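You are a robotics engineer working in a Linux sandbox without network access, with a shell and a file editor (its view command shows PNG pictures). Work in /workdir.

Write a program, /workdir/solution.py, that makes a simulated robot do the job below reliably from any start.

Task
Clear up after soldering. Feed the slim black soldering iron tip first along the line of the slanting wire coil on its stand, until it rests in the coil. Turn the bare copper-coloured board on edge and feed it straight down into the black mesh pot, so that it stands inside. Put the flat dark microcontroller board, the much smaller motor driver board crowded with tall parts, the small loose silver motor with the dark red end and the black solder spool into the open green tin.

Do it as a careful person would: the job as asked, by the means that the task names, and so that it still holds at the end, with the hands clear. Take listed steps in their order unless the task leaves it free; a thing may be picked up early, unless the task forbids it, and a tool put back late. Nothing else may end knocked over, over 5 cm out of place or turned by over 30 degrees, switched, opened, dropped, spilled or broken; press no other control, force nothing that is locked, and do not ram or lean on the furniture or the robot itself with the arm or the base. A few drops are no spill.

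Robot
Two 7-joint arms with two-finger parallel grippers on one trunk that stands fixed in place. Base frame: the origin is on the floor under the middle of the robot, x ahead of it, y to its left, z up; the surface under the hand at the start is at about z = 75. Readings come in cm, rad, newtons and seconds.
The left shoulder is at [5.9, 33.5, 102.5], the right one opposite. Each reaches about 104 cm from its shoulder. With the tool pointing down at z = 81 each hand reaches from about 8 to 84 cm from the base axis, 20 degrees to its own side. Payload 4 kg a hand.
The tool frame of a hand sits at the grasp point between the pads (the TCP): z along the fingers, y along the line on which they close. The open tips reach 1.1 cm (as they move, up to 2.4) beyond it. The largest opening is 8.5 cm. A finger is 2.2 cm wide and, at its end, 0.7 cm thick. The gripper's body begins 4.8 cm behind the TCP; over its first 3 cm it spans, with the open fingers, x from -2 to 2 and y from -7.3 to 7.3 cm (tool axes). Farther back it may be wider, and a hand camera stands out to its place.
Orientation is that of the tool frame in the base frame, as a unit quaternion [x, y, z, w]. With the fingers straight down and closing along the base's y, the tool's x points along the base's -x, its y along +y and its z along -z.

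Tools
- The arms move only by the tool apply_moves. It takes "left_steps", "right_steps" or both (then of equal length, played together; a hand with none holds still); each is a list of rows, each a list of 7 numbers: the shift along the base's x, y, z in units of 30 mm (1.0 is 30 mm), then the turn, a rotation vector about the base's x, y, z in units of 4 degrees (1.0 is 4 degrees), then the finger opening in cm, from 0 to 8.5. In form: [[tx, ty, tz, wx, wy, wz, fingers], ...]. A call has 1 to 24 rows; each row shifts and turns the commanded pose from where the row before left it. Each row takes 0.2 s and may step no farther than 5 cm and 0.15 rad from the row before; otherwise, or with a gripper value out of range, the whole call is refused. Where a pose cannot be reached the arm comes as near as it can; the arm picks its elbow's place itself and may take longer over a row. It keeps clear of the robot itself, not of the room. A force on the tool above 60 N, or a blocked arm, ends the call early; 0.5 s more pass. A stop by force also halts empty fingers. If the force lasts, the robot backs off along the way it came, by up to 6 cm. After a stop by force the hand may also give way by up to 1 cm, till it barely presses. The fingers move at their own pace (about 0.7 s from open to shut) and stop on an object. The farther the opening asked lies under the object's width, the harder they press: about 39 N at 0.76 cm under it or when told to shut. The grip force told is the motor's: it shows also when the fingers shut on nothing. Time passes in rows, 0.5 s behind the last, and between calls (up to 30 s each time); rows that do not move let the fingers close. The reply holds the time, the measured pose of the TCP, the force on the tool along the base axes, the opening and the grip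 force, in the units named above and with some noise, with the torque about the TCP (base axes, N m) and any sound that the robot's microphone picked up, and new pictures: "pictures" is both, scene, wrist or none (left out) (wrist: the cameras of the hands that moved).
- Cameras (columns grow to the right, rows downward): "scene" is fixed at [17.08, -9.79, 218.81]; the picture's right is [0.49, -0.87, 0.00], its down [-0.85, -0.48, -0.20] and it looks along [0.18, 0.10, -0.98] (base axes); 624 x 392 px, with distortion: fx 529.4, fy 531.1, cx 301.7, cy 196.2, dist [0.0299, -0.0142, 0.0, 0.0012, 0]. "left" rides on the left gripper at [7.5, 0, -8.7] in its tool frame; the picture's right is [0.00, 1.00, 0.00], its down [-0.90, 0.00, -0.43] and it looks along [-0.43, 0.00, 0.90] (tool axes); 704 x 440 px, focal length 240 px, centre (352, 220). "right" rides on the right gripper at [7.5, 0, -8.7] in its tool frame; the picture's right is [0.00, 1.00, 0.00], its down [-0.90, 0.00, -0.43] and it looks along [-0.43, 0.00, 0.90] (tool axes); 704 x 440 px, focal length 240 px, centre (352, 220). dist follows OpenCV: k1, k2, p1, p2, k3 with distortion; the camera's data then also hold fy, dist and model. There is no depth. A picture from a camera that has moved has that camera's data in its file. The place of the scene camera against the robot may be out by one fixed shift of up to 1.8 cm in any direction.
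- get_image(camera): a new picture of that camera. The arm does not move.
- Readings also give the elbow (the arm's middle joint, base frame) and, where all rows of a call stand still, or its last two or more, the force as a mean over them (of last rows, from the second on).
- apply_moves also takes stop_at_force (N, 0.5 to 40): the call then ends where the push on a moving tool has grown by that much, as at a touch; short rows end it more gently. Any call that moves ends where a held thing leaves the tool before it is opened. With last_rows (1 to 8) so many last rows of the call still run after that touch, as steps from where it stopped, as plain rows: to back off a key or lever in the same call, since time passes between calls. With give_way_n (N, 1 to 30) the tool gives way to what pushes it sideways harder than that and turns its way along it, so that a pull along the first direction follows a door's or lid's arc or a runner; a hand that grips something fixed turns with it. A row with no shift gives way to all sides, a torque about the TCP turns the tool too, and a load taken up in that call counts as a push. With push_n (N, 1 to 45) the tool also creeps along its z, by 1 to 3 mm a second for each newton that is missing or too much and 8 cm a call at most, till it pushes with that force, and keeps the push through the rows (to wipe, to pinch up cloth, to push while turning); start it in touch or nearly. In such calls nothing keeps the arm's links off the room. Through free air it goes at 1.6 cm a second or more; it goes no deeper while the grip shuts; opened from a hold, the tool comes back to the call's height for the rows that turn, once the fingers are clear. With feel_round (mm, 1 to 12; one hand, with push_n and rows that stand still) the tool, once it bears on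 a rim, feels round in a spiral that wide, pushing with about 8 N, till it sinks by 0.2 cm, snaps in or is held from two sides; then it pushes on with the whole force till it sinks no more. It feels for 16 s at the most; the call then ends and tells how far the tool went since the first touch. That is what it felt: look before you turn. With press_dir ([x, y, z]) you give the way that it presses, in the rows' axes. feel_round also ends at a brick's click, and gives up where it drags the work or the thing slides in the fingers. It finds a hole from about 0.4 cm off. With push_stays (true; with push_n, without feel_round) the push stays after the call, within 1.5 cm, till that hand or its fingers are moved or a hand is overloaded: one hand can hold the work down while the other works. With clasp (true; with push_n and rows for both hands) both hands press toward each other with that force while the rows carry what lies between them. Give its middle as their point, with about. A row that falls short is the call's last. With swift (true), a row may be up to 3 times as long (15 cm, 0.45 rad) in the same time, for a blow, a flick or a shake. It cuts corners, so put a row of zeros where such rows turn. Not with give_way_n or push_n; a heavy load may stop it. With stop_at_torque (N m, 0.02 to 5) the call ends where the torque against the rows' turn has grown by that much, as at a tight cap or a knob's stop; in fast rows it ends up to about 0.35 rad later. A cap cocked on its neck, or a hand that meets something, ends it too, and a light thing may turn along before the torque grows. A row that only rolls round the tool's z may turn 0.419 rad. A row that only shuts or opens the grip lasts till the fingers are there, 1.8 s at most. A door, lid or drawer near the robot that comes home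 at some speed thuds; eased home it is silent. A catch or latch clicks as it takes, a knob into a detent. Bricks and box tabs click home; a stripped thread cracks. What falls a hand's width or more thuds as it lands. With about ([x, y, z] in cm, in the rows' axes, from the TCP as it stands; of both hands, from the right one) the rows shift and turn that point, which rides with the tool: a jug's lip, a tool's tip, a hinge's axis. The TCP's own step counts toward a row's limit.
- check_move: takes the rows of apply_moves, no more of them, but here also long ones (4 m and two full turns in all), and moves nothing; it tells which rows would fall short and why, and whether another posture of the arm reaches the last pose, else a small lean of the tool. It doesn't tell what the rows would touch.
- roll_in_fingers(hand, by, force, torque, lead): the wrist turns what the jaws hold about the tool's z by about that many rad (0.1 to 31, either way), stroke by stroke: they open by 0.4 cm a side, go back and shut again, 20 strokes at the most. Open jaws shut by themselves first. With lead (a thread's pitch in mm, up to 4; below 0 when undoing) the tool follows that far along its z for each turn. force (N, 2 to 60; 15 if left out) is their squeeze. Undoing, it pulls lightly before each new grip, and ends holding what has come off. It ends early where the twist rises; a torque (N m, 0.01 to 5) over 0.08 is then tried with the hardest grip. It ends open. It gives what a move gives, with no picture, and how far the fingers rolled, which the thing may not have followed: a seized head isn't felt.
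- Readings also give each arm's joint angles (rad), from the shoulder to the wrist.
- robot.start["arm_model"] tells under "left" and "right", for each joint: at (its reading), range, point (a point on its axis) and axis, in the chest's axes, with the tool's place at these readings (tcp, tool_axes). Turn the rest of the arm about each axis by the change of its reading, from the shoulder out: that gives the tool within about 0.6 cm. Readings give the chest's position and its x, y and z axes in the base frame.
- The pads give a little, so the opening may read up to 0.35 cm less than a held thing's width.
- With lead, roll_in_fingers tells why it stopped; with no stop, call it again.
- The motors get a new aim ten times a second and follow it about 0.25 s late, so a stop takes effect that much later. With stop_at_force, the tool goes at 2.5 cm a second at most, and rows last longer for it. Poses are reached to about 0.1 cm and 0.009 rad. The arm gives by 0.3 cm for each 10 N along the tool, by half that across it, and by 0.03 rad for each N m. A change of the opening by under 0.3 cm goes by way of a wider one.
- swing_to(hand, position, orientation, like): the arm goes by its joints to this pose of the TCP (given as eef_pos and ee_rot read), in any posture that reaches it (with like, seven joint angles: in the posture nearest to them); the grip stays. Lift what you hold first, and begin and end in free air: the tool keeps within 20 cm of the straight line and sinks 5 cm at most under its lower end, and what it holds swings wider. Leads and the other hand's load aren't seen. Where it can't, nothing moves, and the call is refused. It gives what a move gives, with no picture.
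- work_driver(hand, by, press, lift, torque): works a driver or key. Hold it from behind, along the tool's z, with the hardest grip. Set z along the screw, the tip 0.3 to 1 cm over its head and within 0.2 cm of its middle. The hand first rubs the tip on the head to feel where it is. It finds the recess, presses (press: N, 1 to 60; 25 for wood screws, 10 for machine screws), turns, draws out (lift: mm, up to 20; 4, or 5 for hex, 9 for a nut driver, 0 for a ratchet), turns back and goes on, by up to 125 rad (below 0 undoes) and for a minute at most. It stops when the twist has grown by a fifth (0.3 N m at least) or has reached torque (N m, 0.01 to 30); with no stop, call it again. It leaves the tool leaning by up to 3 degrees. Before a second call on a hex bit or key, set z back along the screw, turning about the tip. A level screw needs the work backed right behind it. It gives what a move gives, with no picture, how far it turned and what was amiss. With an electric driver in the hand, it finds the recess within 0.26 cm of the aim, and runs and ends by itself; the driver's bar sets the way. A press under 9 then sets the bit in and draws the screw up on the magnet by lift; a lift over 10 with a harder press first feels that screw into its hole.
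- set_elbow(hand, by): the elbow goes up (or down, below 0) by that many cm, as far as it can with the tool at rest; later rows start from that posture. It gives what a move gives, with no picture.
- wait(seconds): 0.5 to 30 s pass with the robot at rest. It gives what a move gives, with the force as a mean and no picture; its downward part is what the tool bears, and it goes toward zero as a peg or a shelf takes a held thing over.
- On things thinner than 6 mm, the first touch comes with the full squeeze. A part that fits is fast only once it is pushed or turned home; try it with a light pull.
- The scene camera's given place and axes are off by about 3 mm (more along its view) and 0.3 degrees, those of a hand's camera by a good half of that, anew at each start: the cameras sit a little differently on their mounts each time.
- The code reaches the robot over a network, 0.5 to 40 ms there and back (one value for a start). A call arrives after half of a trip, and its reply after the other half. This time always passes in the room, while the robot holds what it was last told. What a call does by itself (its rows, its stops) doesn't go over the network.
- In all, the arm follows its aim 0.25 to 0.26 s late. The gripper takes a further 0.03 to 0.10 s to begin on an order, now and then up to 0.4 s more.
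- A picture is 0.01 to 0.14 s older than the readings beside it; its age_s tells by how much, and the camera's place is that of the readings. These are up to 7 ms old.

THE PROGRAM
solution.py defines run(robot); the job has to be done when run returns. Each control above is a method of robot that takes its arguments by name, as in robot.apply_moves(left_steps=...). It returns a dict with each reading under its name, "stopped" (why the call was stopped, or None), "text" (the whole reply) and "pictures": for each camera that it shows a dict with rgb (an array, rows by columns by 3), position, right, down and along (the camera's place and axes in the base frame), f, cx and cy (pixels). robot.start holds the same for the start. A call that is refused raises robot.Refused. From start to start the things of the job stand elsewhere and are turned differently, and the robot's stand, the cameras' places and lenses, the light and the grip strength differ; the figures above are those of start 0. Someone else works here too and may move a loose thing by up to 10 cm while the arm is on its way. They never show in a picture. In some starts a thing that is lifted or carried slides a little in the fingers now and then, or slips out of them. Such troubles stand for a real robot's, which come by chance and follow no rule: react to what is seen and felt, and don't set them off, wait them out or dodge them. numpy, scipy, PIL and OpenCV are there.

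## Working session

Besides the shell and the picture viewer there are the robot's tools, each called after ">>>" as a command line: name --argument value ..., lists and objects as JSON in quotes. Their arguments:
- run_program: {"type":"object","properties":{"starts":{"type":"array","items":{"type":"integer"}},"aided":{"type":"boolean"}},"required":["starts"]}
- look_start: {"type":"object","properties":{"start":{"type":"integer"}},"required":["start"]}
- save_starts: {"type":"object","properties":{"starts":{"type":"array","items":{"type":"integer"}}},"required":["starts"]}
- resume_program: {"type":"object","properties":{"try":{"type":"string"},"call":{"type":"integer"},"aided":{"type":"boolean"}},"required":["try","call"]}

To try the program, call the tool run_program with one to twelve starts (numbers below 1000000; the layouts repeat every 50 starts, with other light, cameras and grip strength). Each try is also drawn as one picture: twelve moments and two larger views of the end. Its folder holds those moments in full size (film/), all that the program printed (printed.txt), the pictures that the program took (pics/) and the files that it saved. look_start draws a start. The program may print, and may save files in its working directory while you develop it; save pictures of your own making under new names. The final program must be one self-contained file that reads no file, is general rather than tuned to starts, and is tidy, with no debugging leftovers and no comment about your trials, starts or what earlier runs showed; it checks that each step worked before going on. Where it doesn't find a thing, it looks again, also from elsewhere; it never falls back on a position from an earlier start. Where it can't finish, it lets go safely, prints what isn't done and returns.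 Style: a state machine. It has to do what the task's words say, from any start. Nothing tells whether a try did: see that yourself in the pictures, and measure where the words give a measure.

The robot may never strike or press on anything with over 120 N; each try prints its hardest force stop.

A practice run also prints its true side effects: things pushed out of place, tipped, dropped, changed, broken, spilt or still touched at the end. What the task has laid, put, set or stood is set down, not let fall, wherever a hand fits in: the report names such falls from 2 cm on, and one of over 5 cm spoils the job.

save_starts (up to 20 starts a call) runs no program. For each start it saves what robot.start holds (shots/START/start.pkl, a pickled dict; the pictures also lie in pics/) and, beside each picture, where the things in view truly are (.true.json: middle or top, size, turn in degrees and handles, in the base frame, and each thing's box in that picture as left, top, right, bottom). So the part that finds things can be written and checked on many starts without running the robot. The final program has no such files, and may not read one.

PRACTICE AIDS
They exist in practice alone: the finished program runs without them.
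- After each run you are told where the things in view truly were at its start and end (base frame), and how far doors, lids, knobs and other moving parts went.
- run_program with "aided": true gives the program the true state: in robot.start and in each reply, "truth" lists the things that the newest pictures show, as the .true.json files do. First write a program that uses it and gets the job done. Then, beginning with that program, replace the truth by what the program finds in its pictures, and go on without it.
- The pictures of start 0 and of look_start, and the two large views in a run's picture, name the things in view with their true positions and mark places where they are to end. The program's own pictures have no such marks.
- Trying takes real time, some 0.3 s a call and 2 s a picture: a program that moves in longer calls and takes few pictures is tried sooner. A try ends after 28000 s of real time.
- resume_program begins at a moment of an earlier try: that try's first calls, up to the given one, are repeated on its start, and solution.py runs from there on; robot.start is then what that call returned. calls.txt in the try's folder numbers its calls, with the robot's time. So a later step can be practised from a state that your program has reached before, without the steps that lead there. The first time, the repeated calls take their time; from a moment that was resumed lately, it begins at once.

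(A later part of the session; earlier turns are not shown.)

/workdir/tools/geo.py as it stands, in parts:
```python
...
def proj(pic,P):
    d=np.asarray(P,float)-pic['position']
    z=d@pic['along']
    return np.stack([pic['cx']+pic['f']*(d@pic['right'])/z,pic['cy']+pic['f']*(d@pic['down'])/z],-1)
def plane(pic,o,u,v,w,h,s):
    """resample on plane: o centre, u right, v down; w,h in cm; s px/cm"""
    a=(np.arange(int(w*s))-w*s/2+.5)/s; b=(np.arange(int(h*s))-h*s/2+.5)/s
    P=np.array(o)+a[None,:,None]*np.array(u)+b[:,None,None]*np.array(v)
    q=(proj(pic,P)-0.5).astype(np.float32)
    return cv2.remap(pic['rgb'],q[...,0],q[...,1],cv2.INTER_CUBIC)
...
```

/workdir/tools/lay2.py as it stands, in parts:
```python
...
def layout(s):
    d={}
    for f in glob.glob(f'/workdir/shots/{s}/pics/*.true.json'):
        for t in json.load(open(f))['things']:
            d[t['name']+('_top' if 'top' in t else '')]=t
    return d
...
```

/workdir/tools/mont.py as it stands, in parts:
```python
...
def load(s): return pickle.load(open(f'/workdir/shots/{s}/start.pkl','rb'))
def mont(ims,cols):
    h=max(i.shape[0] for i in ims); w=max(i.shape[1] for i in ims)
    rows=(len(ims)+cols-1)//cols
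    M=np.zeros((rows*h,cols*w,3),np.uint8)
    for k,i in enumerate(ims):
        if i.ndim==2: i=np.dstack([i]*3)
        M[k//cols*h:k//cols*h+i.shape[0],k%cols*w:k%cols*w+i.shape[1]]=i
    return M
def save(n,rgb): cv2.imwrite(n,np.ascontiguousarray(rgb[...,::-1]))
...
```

View /workdir/v/a.png

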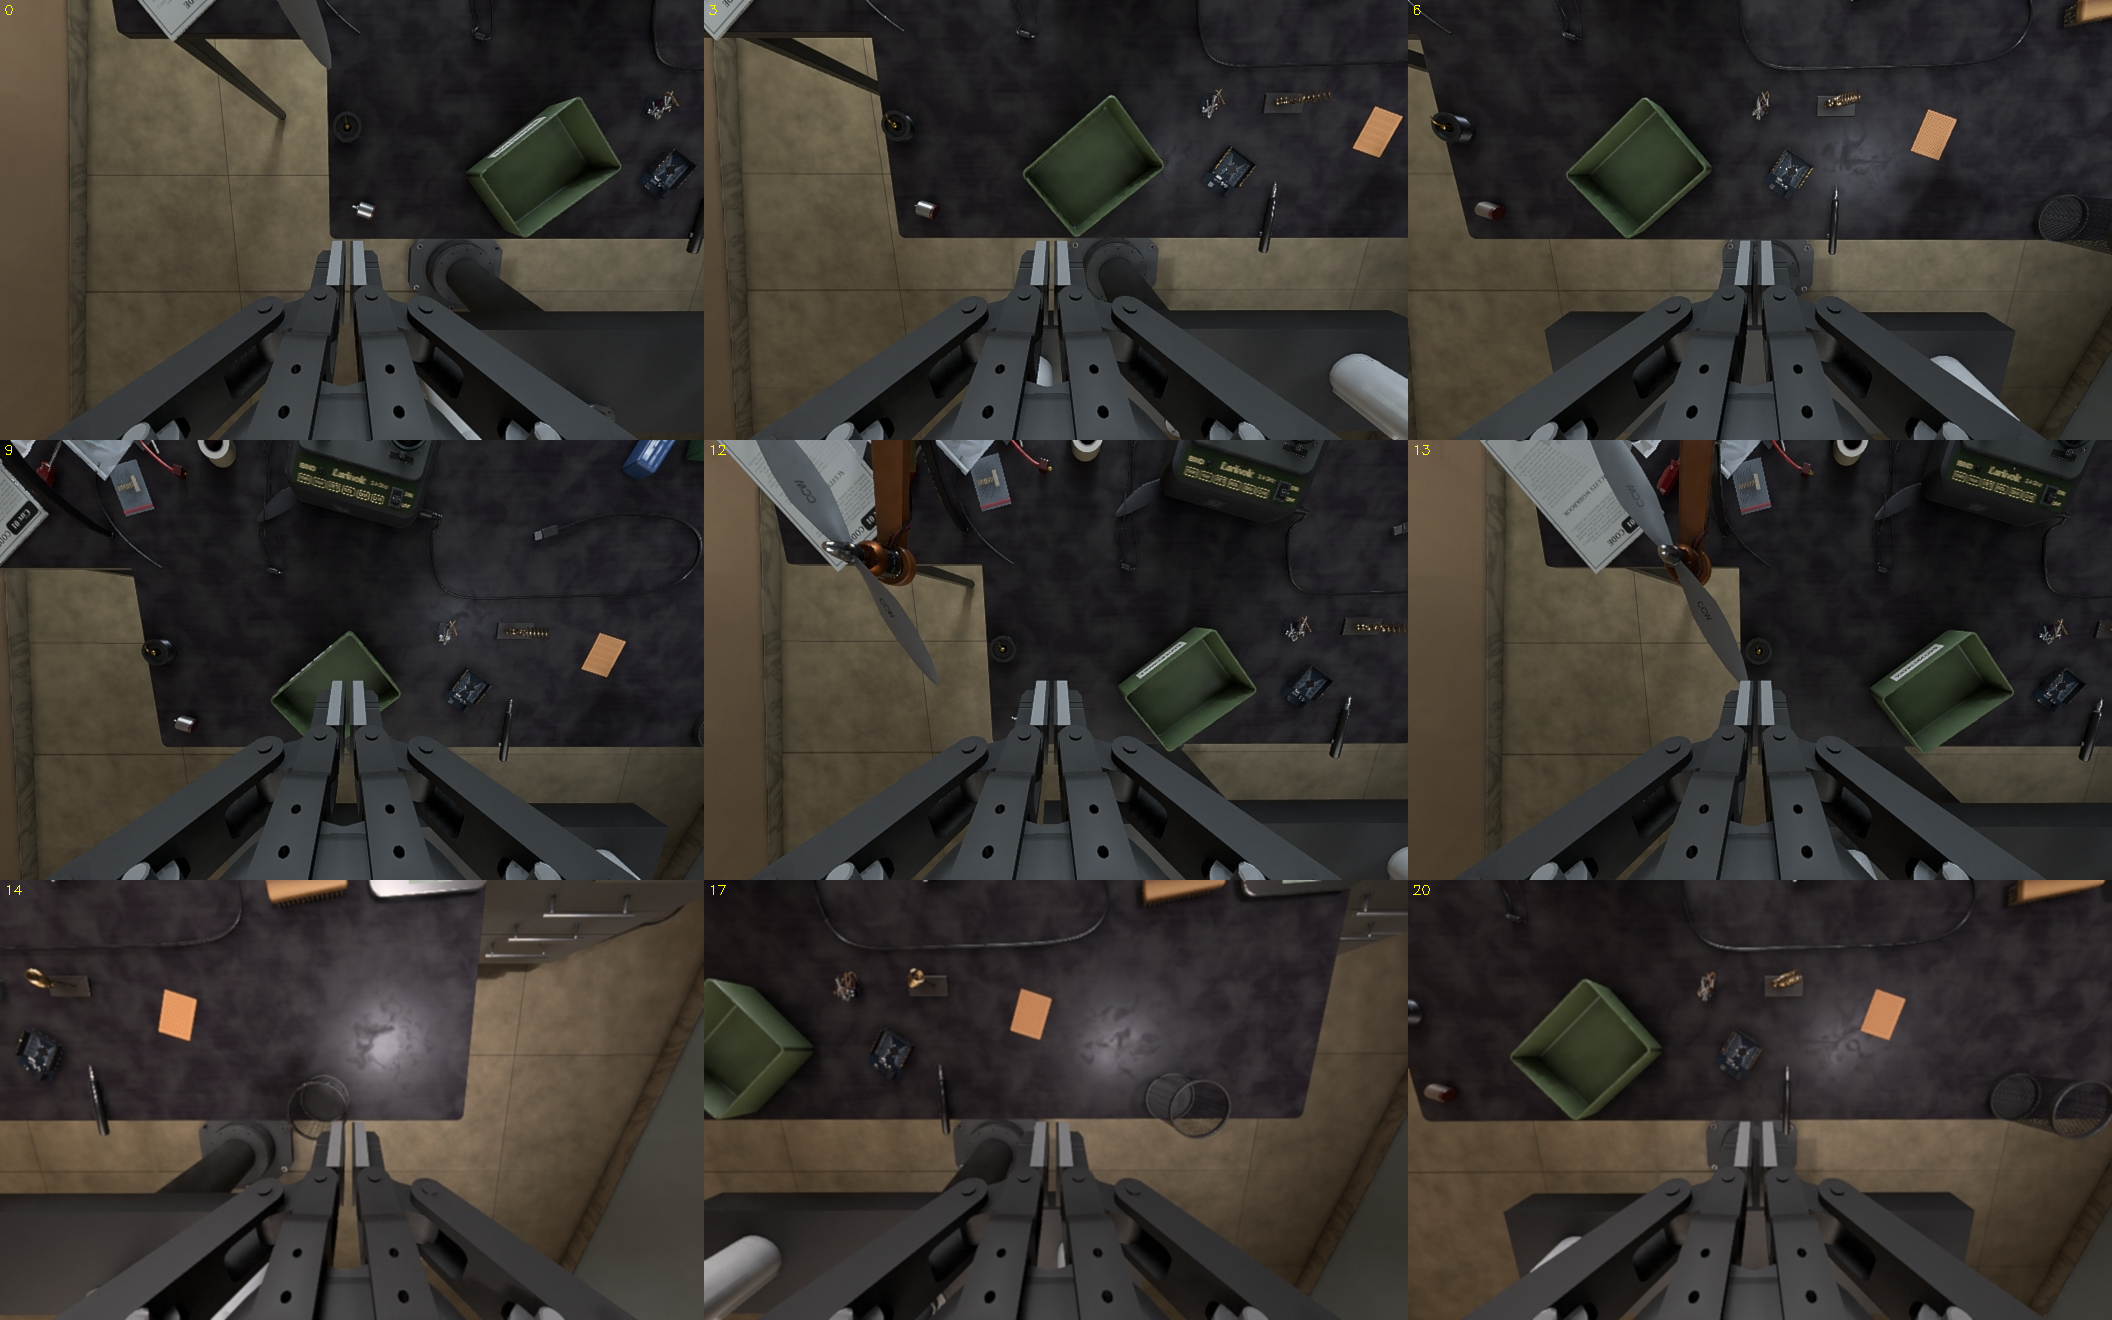

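View /workdir/v/b.png

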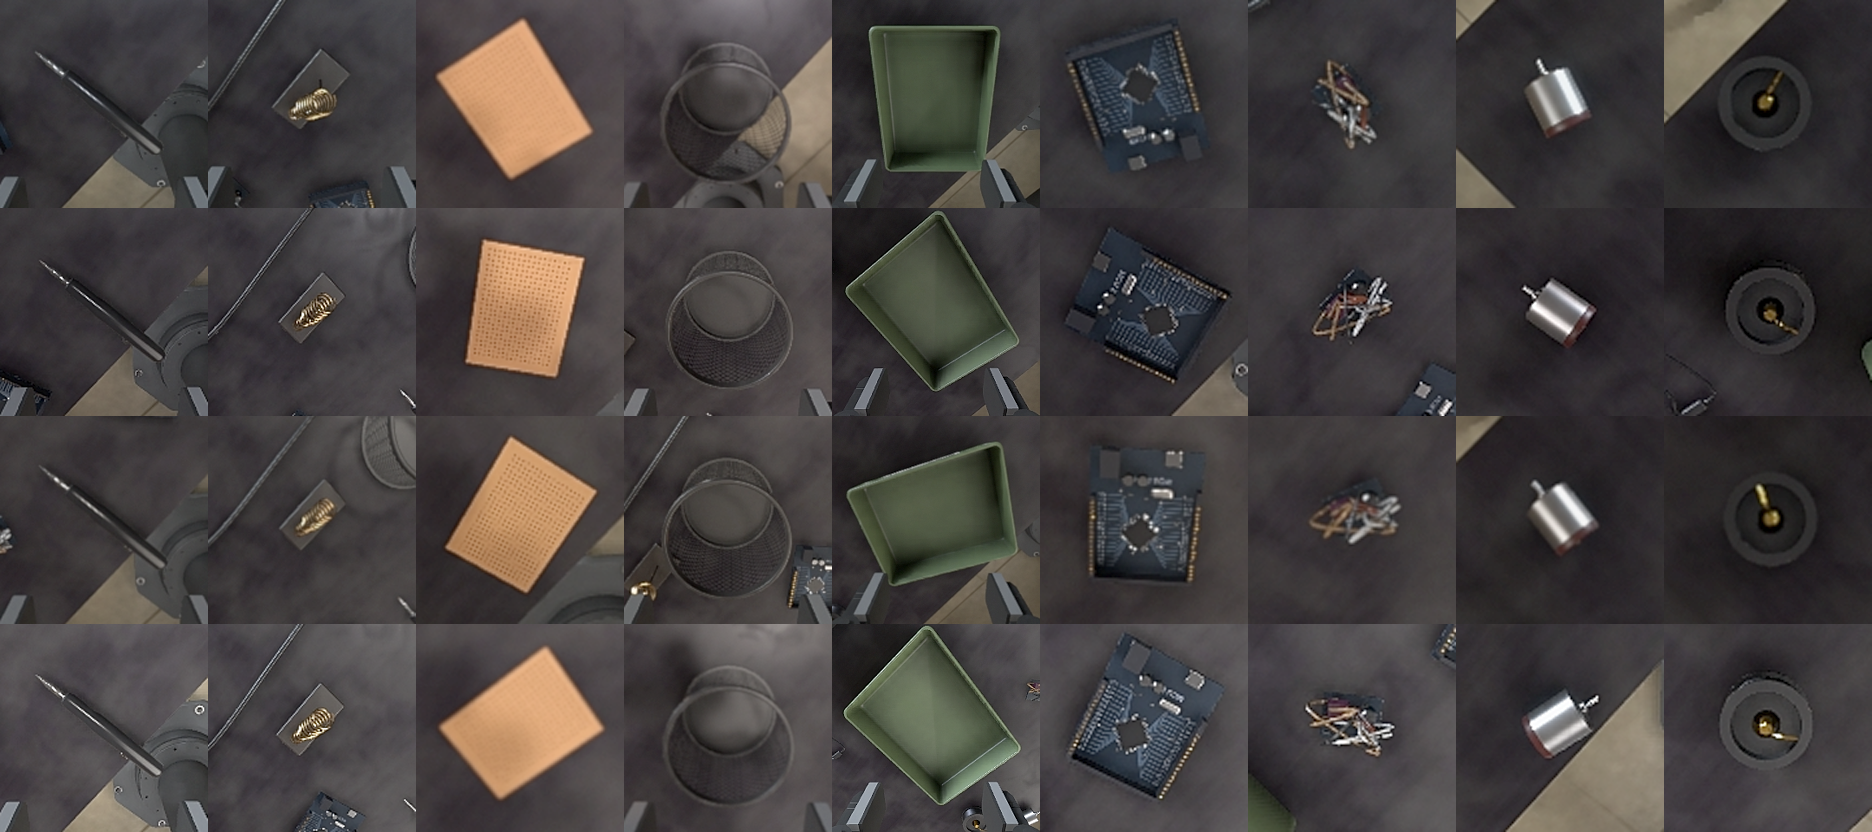

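```bash
cd /workdir && cat > tools/c1.py <<'E'
from tools.dat import *
from tools.mont import load
from tools.lay2 import layout
from tools.geo import proj
np.set_printoptions(precision=2,suppress=True,linewidth=200)
def samp(pic,P):
    q=proj(pic,P); ok=(q[:,0]>2)&(q[:,0]<700)&(q[:,1]>2)&(q[:,1]<235)&((P-pic['position'])@pic['along']>0)
    if ok.mean()<0.5: return None
    q=q[ok].astype(int); return pic['rgb'][q[:,1],q[:,0]].astype(float)
def lc(c): L=np.log(c+6); return np.stack([c.mean(-1),L[...,0]-L[...,1],L[...,2]-L[...,1]],-1)
rng=np.random.default_rng(0); out={}
for s in range(40):
    d=load(s); T=layout(s); dx=T['cordless soldering iron']['centre'][0]-38.8
    for cam in('left','right'):
        pic=d['pictures'][cam]
        P=np.c_[rng.uniform(37+dx,70+dx,6000),rng.uniform(-50,50,6000),np.full(6000,75.)]
        q=proj(pic,P); ok=(q[:,0]>2)&(q[:,0]<700)&(q[:,1]>2)&(q[:,1]<235)
        if ok.sum()<300: continue
        b=np.median(lc(samp(pic,P[ok])),0); out.setdefault('bench',[]).append(b)
        g=pic['rgb'][:235].astype(np.float32).mean(2); n=np.median(abs(g-cv2.GaussianBlur(g,(0,0),1.5))); out.setdefault('noise',[]).append([n,0,0])
        for n,r,dz in(('battery tin',4,0),('copper perfboard',1.5,0),('microcontroller board',1.8,-0.3),('small brushed motor',0.6,0.5),('solder spool',1.4,1.7)):
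            if n not in T: continue
            c=samp(pic,np.array(T[n]['centre'])+np.c_[rng.uniform(-r,r,(200,2)),np.full(200,dz)])
            if c is not None: m=np.median(lc(c),0); out.setdefault(n,[]).append(m); out.setdefault(n+' rel',[]).append([m[0]/b[0],m[1]-b[1],m[2]-b[2]])
for k,v in out.items(): print(k,len(v),*[np.percentile(np.array(v)[:,i],[0,10,50,90,100]) for i in range(3)])
for s in range(0,40,4): d=load(s); print(s,d['left_eef_pos'],d['right_eef_pos'],d['chest position'])
P=np.array([[load(s)[h+'_eef_pos'] for h in('left','right')] for s in range(40)]); print(P.min(0),P.max(0))
E
python3 -m tools.c1
```

```text
bench 80 [22.67 34.97 42.17 53.1  60.67] [-0.02  0.02  0.06  0.1   0.3 ] [-0.11  0.03  0.06  0.09  0.11]
noise 80 [0.58 0.63 0.69 0.79 0.89] [0. 0. 0. 0. 0.] [0. 0. 0. 0. 0.]
battery tin 69 [38.33 50.93 60.17 71.43 94.67] [-0.22 -0.17 -0.14 -0.11  0.09] [-0.47 -0.36 -0.32 -0.29 -0.27]
battery tin rel 69 [1.1  1.23 1.37 1.57 1.7 ] [-0.24 -0.21 -0.2  -0.19 -0.18] [-0.42 -0.41 -0.38 -0.35 -0.35]
copper perfboard 57 [103.   135.   154.83 175.67 203.  ] [0.19 0.28 0.32 0.36 0.55] [-0.55 -0.42 -0.37 -0.33 -0.31]
copper perfboard rel 57 [3.15 3.3  3.55 3.9  4.54] [0.12 0.25 0.27 0.28 0.29] [-0.48 -0.46 -0.42 -0.39 -0.37]
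microcontroller board 73 [29.   41.4  53.5  68.47 80.  ] [-0.15 -0.12 -0.09 -0.05  0.12] [-0.03  0.08  0.11  0.14  0.18]
microcontroller board rel 73 [0.75 0.95 1.28 1.58 1.7 ] [-0.18 -0.16 -0.15 -0.13 -0.1 ] [-0.01  0.04  0.05  0.07  0.08]
small brushed motor 45 [ 58.33  68.6   78.67 117.47 226.17] [-0.05  0.    0.03  0.1   0.29] [-0.18 -0.08 -0.02  0.01  0.04]
small brushed motor rel 45 [1.58 1.64 1.96 2.88 4.41] [-0.08 -0.06 -0.02  0.02  0.06] [-0.17 -0.13 -0.08 -0.05 -0.03]
solder spool 40 [21.33 23.12 29.25 37.23 51.67] [-0.02  0.02  0.06  0.1   0.14] [-0.21 -0.1   0.    0.03  0.08]
solder spool rel 40 [0.54 0.6  0.69 0.81 1.34] [-0.05 -0.03 -0.01  0.05  0.08] [-0.29 -0.17 -0.05 -0.03  0.01]
0 [50.63, 19.77, 105.29] [43.84, -13.85, 109.43] [-0.0, 0.0, 102.48]
4 [44.7, 30.93, 111.62] [52.56, -13.81, 101.54] [-0.0, -0.01, 102.48]
8 [43.51, 14.84, 105.15] [48.79, -24.0, 103.34] [0.01, -0.0, 102.47]
12 [47.72, 25.97, 108.42] [42.2, -18.29, 106.42] [0.01, -0.01, 102.48]
16 [47.04, 27.19, 101.33] [52.32, -14.59, 102.39] [-0.01, 0.01, 102.48]
20 [44.86, 10.15, 109.02] [47.12, -27.14, 106.18] [0.01, -0.01, 102.48]
24 [44.12, 31.79, 106.9] [45.17, -8.56, 104.81] [0.0, -0.01, 102.47]
28 [51.3, 36.02, 103.94] [44.18, -12.82, 104.62] [-0.01, 0.01, 102.49]
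32 [49.18, 23.13, 105.28] [44.19, -12.75, 110.4] [0.0, 0.01, 102.48]
36 [48.86, 23.77, 105.38] [44.68, -10.91, 105.92] [0.01, -0.02, 102.48]
[[ 39.66  10.15 101.13]
 [ 42.2  -28.54 101.5 ]] [[ 53.37  41.65 111.62]
 [ 52.56  -6.6  112.02]]
```

```bash
cd /workdir && cat > tools/c2.py <<'E'
from tools.dat import *
from tools.geo import *
import sys
runs=['014_start2','014_start9','014_start21','014_start33']
Ls=[log(r) for r in runs]
rows=[]
for n,hs,w in(('microcontroller board',[0.2,0.4,0.7,1.0,1.4],9),('motor driver board',[0.3,1,1.6,2.1,2.6],6),('small brushed motor',[0.6,1.2,1.6,2.0,2.4],6),('solder spool',[0.3,2,2.7,3.4,4.2],6),('iron stand',[0.3,1.5,3,4.5,6],9)):
    for z in hs:
        acc=[]
        for L in Ls:
            for s in L:
                if s['tag']==n or s['tag']=='survey':
                    t=L[-1]['truth'][n]; a=np.radians(t['yaw']); c=np.array([*t['centre'][:2],75+z]); u=np.array([np.cos(a),np.sin(a),0]); v=np.array([np.sin(a),-np.cos(a),0])
                    q=proj(s['pic'],c); d=c-s['pic']['position']
                    if not(20<q[0]<680 and 25<q[1]<215) or np.hypot(*d[:2])>0.7*abs(d[2]): continue
                    im=plane(s['pic'],c,u,v,w,w,300/w).astype(float); im*=50/np.median(im,axis=(0,1))
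                    acc+=[im]*(3 if s['tag']==n else 1)
        im=gam(np.clip(np.mean(acc,0),0,255),0.7)
        for k in range(-4,5):
            x=int(150+k*300/w); cv2.line(im,(x,294),(x,300),(0,255,0)); cv2.line(im,(0,x),(6,x),(0,255,0))
        cv2.circle(im,(150,150),1,(0,255,0),-1)
        rows.append(tag(im,f'z{z}'))
save('v/a.png',mont(rows,5))
E
python3 -m tools.c2
```

```text
(no output)
```

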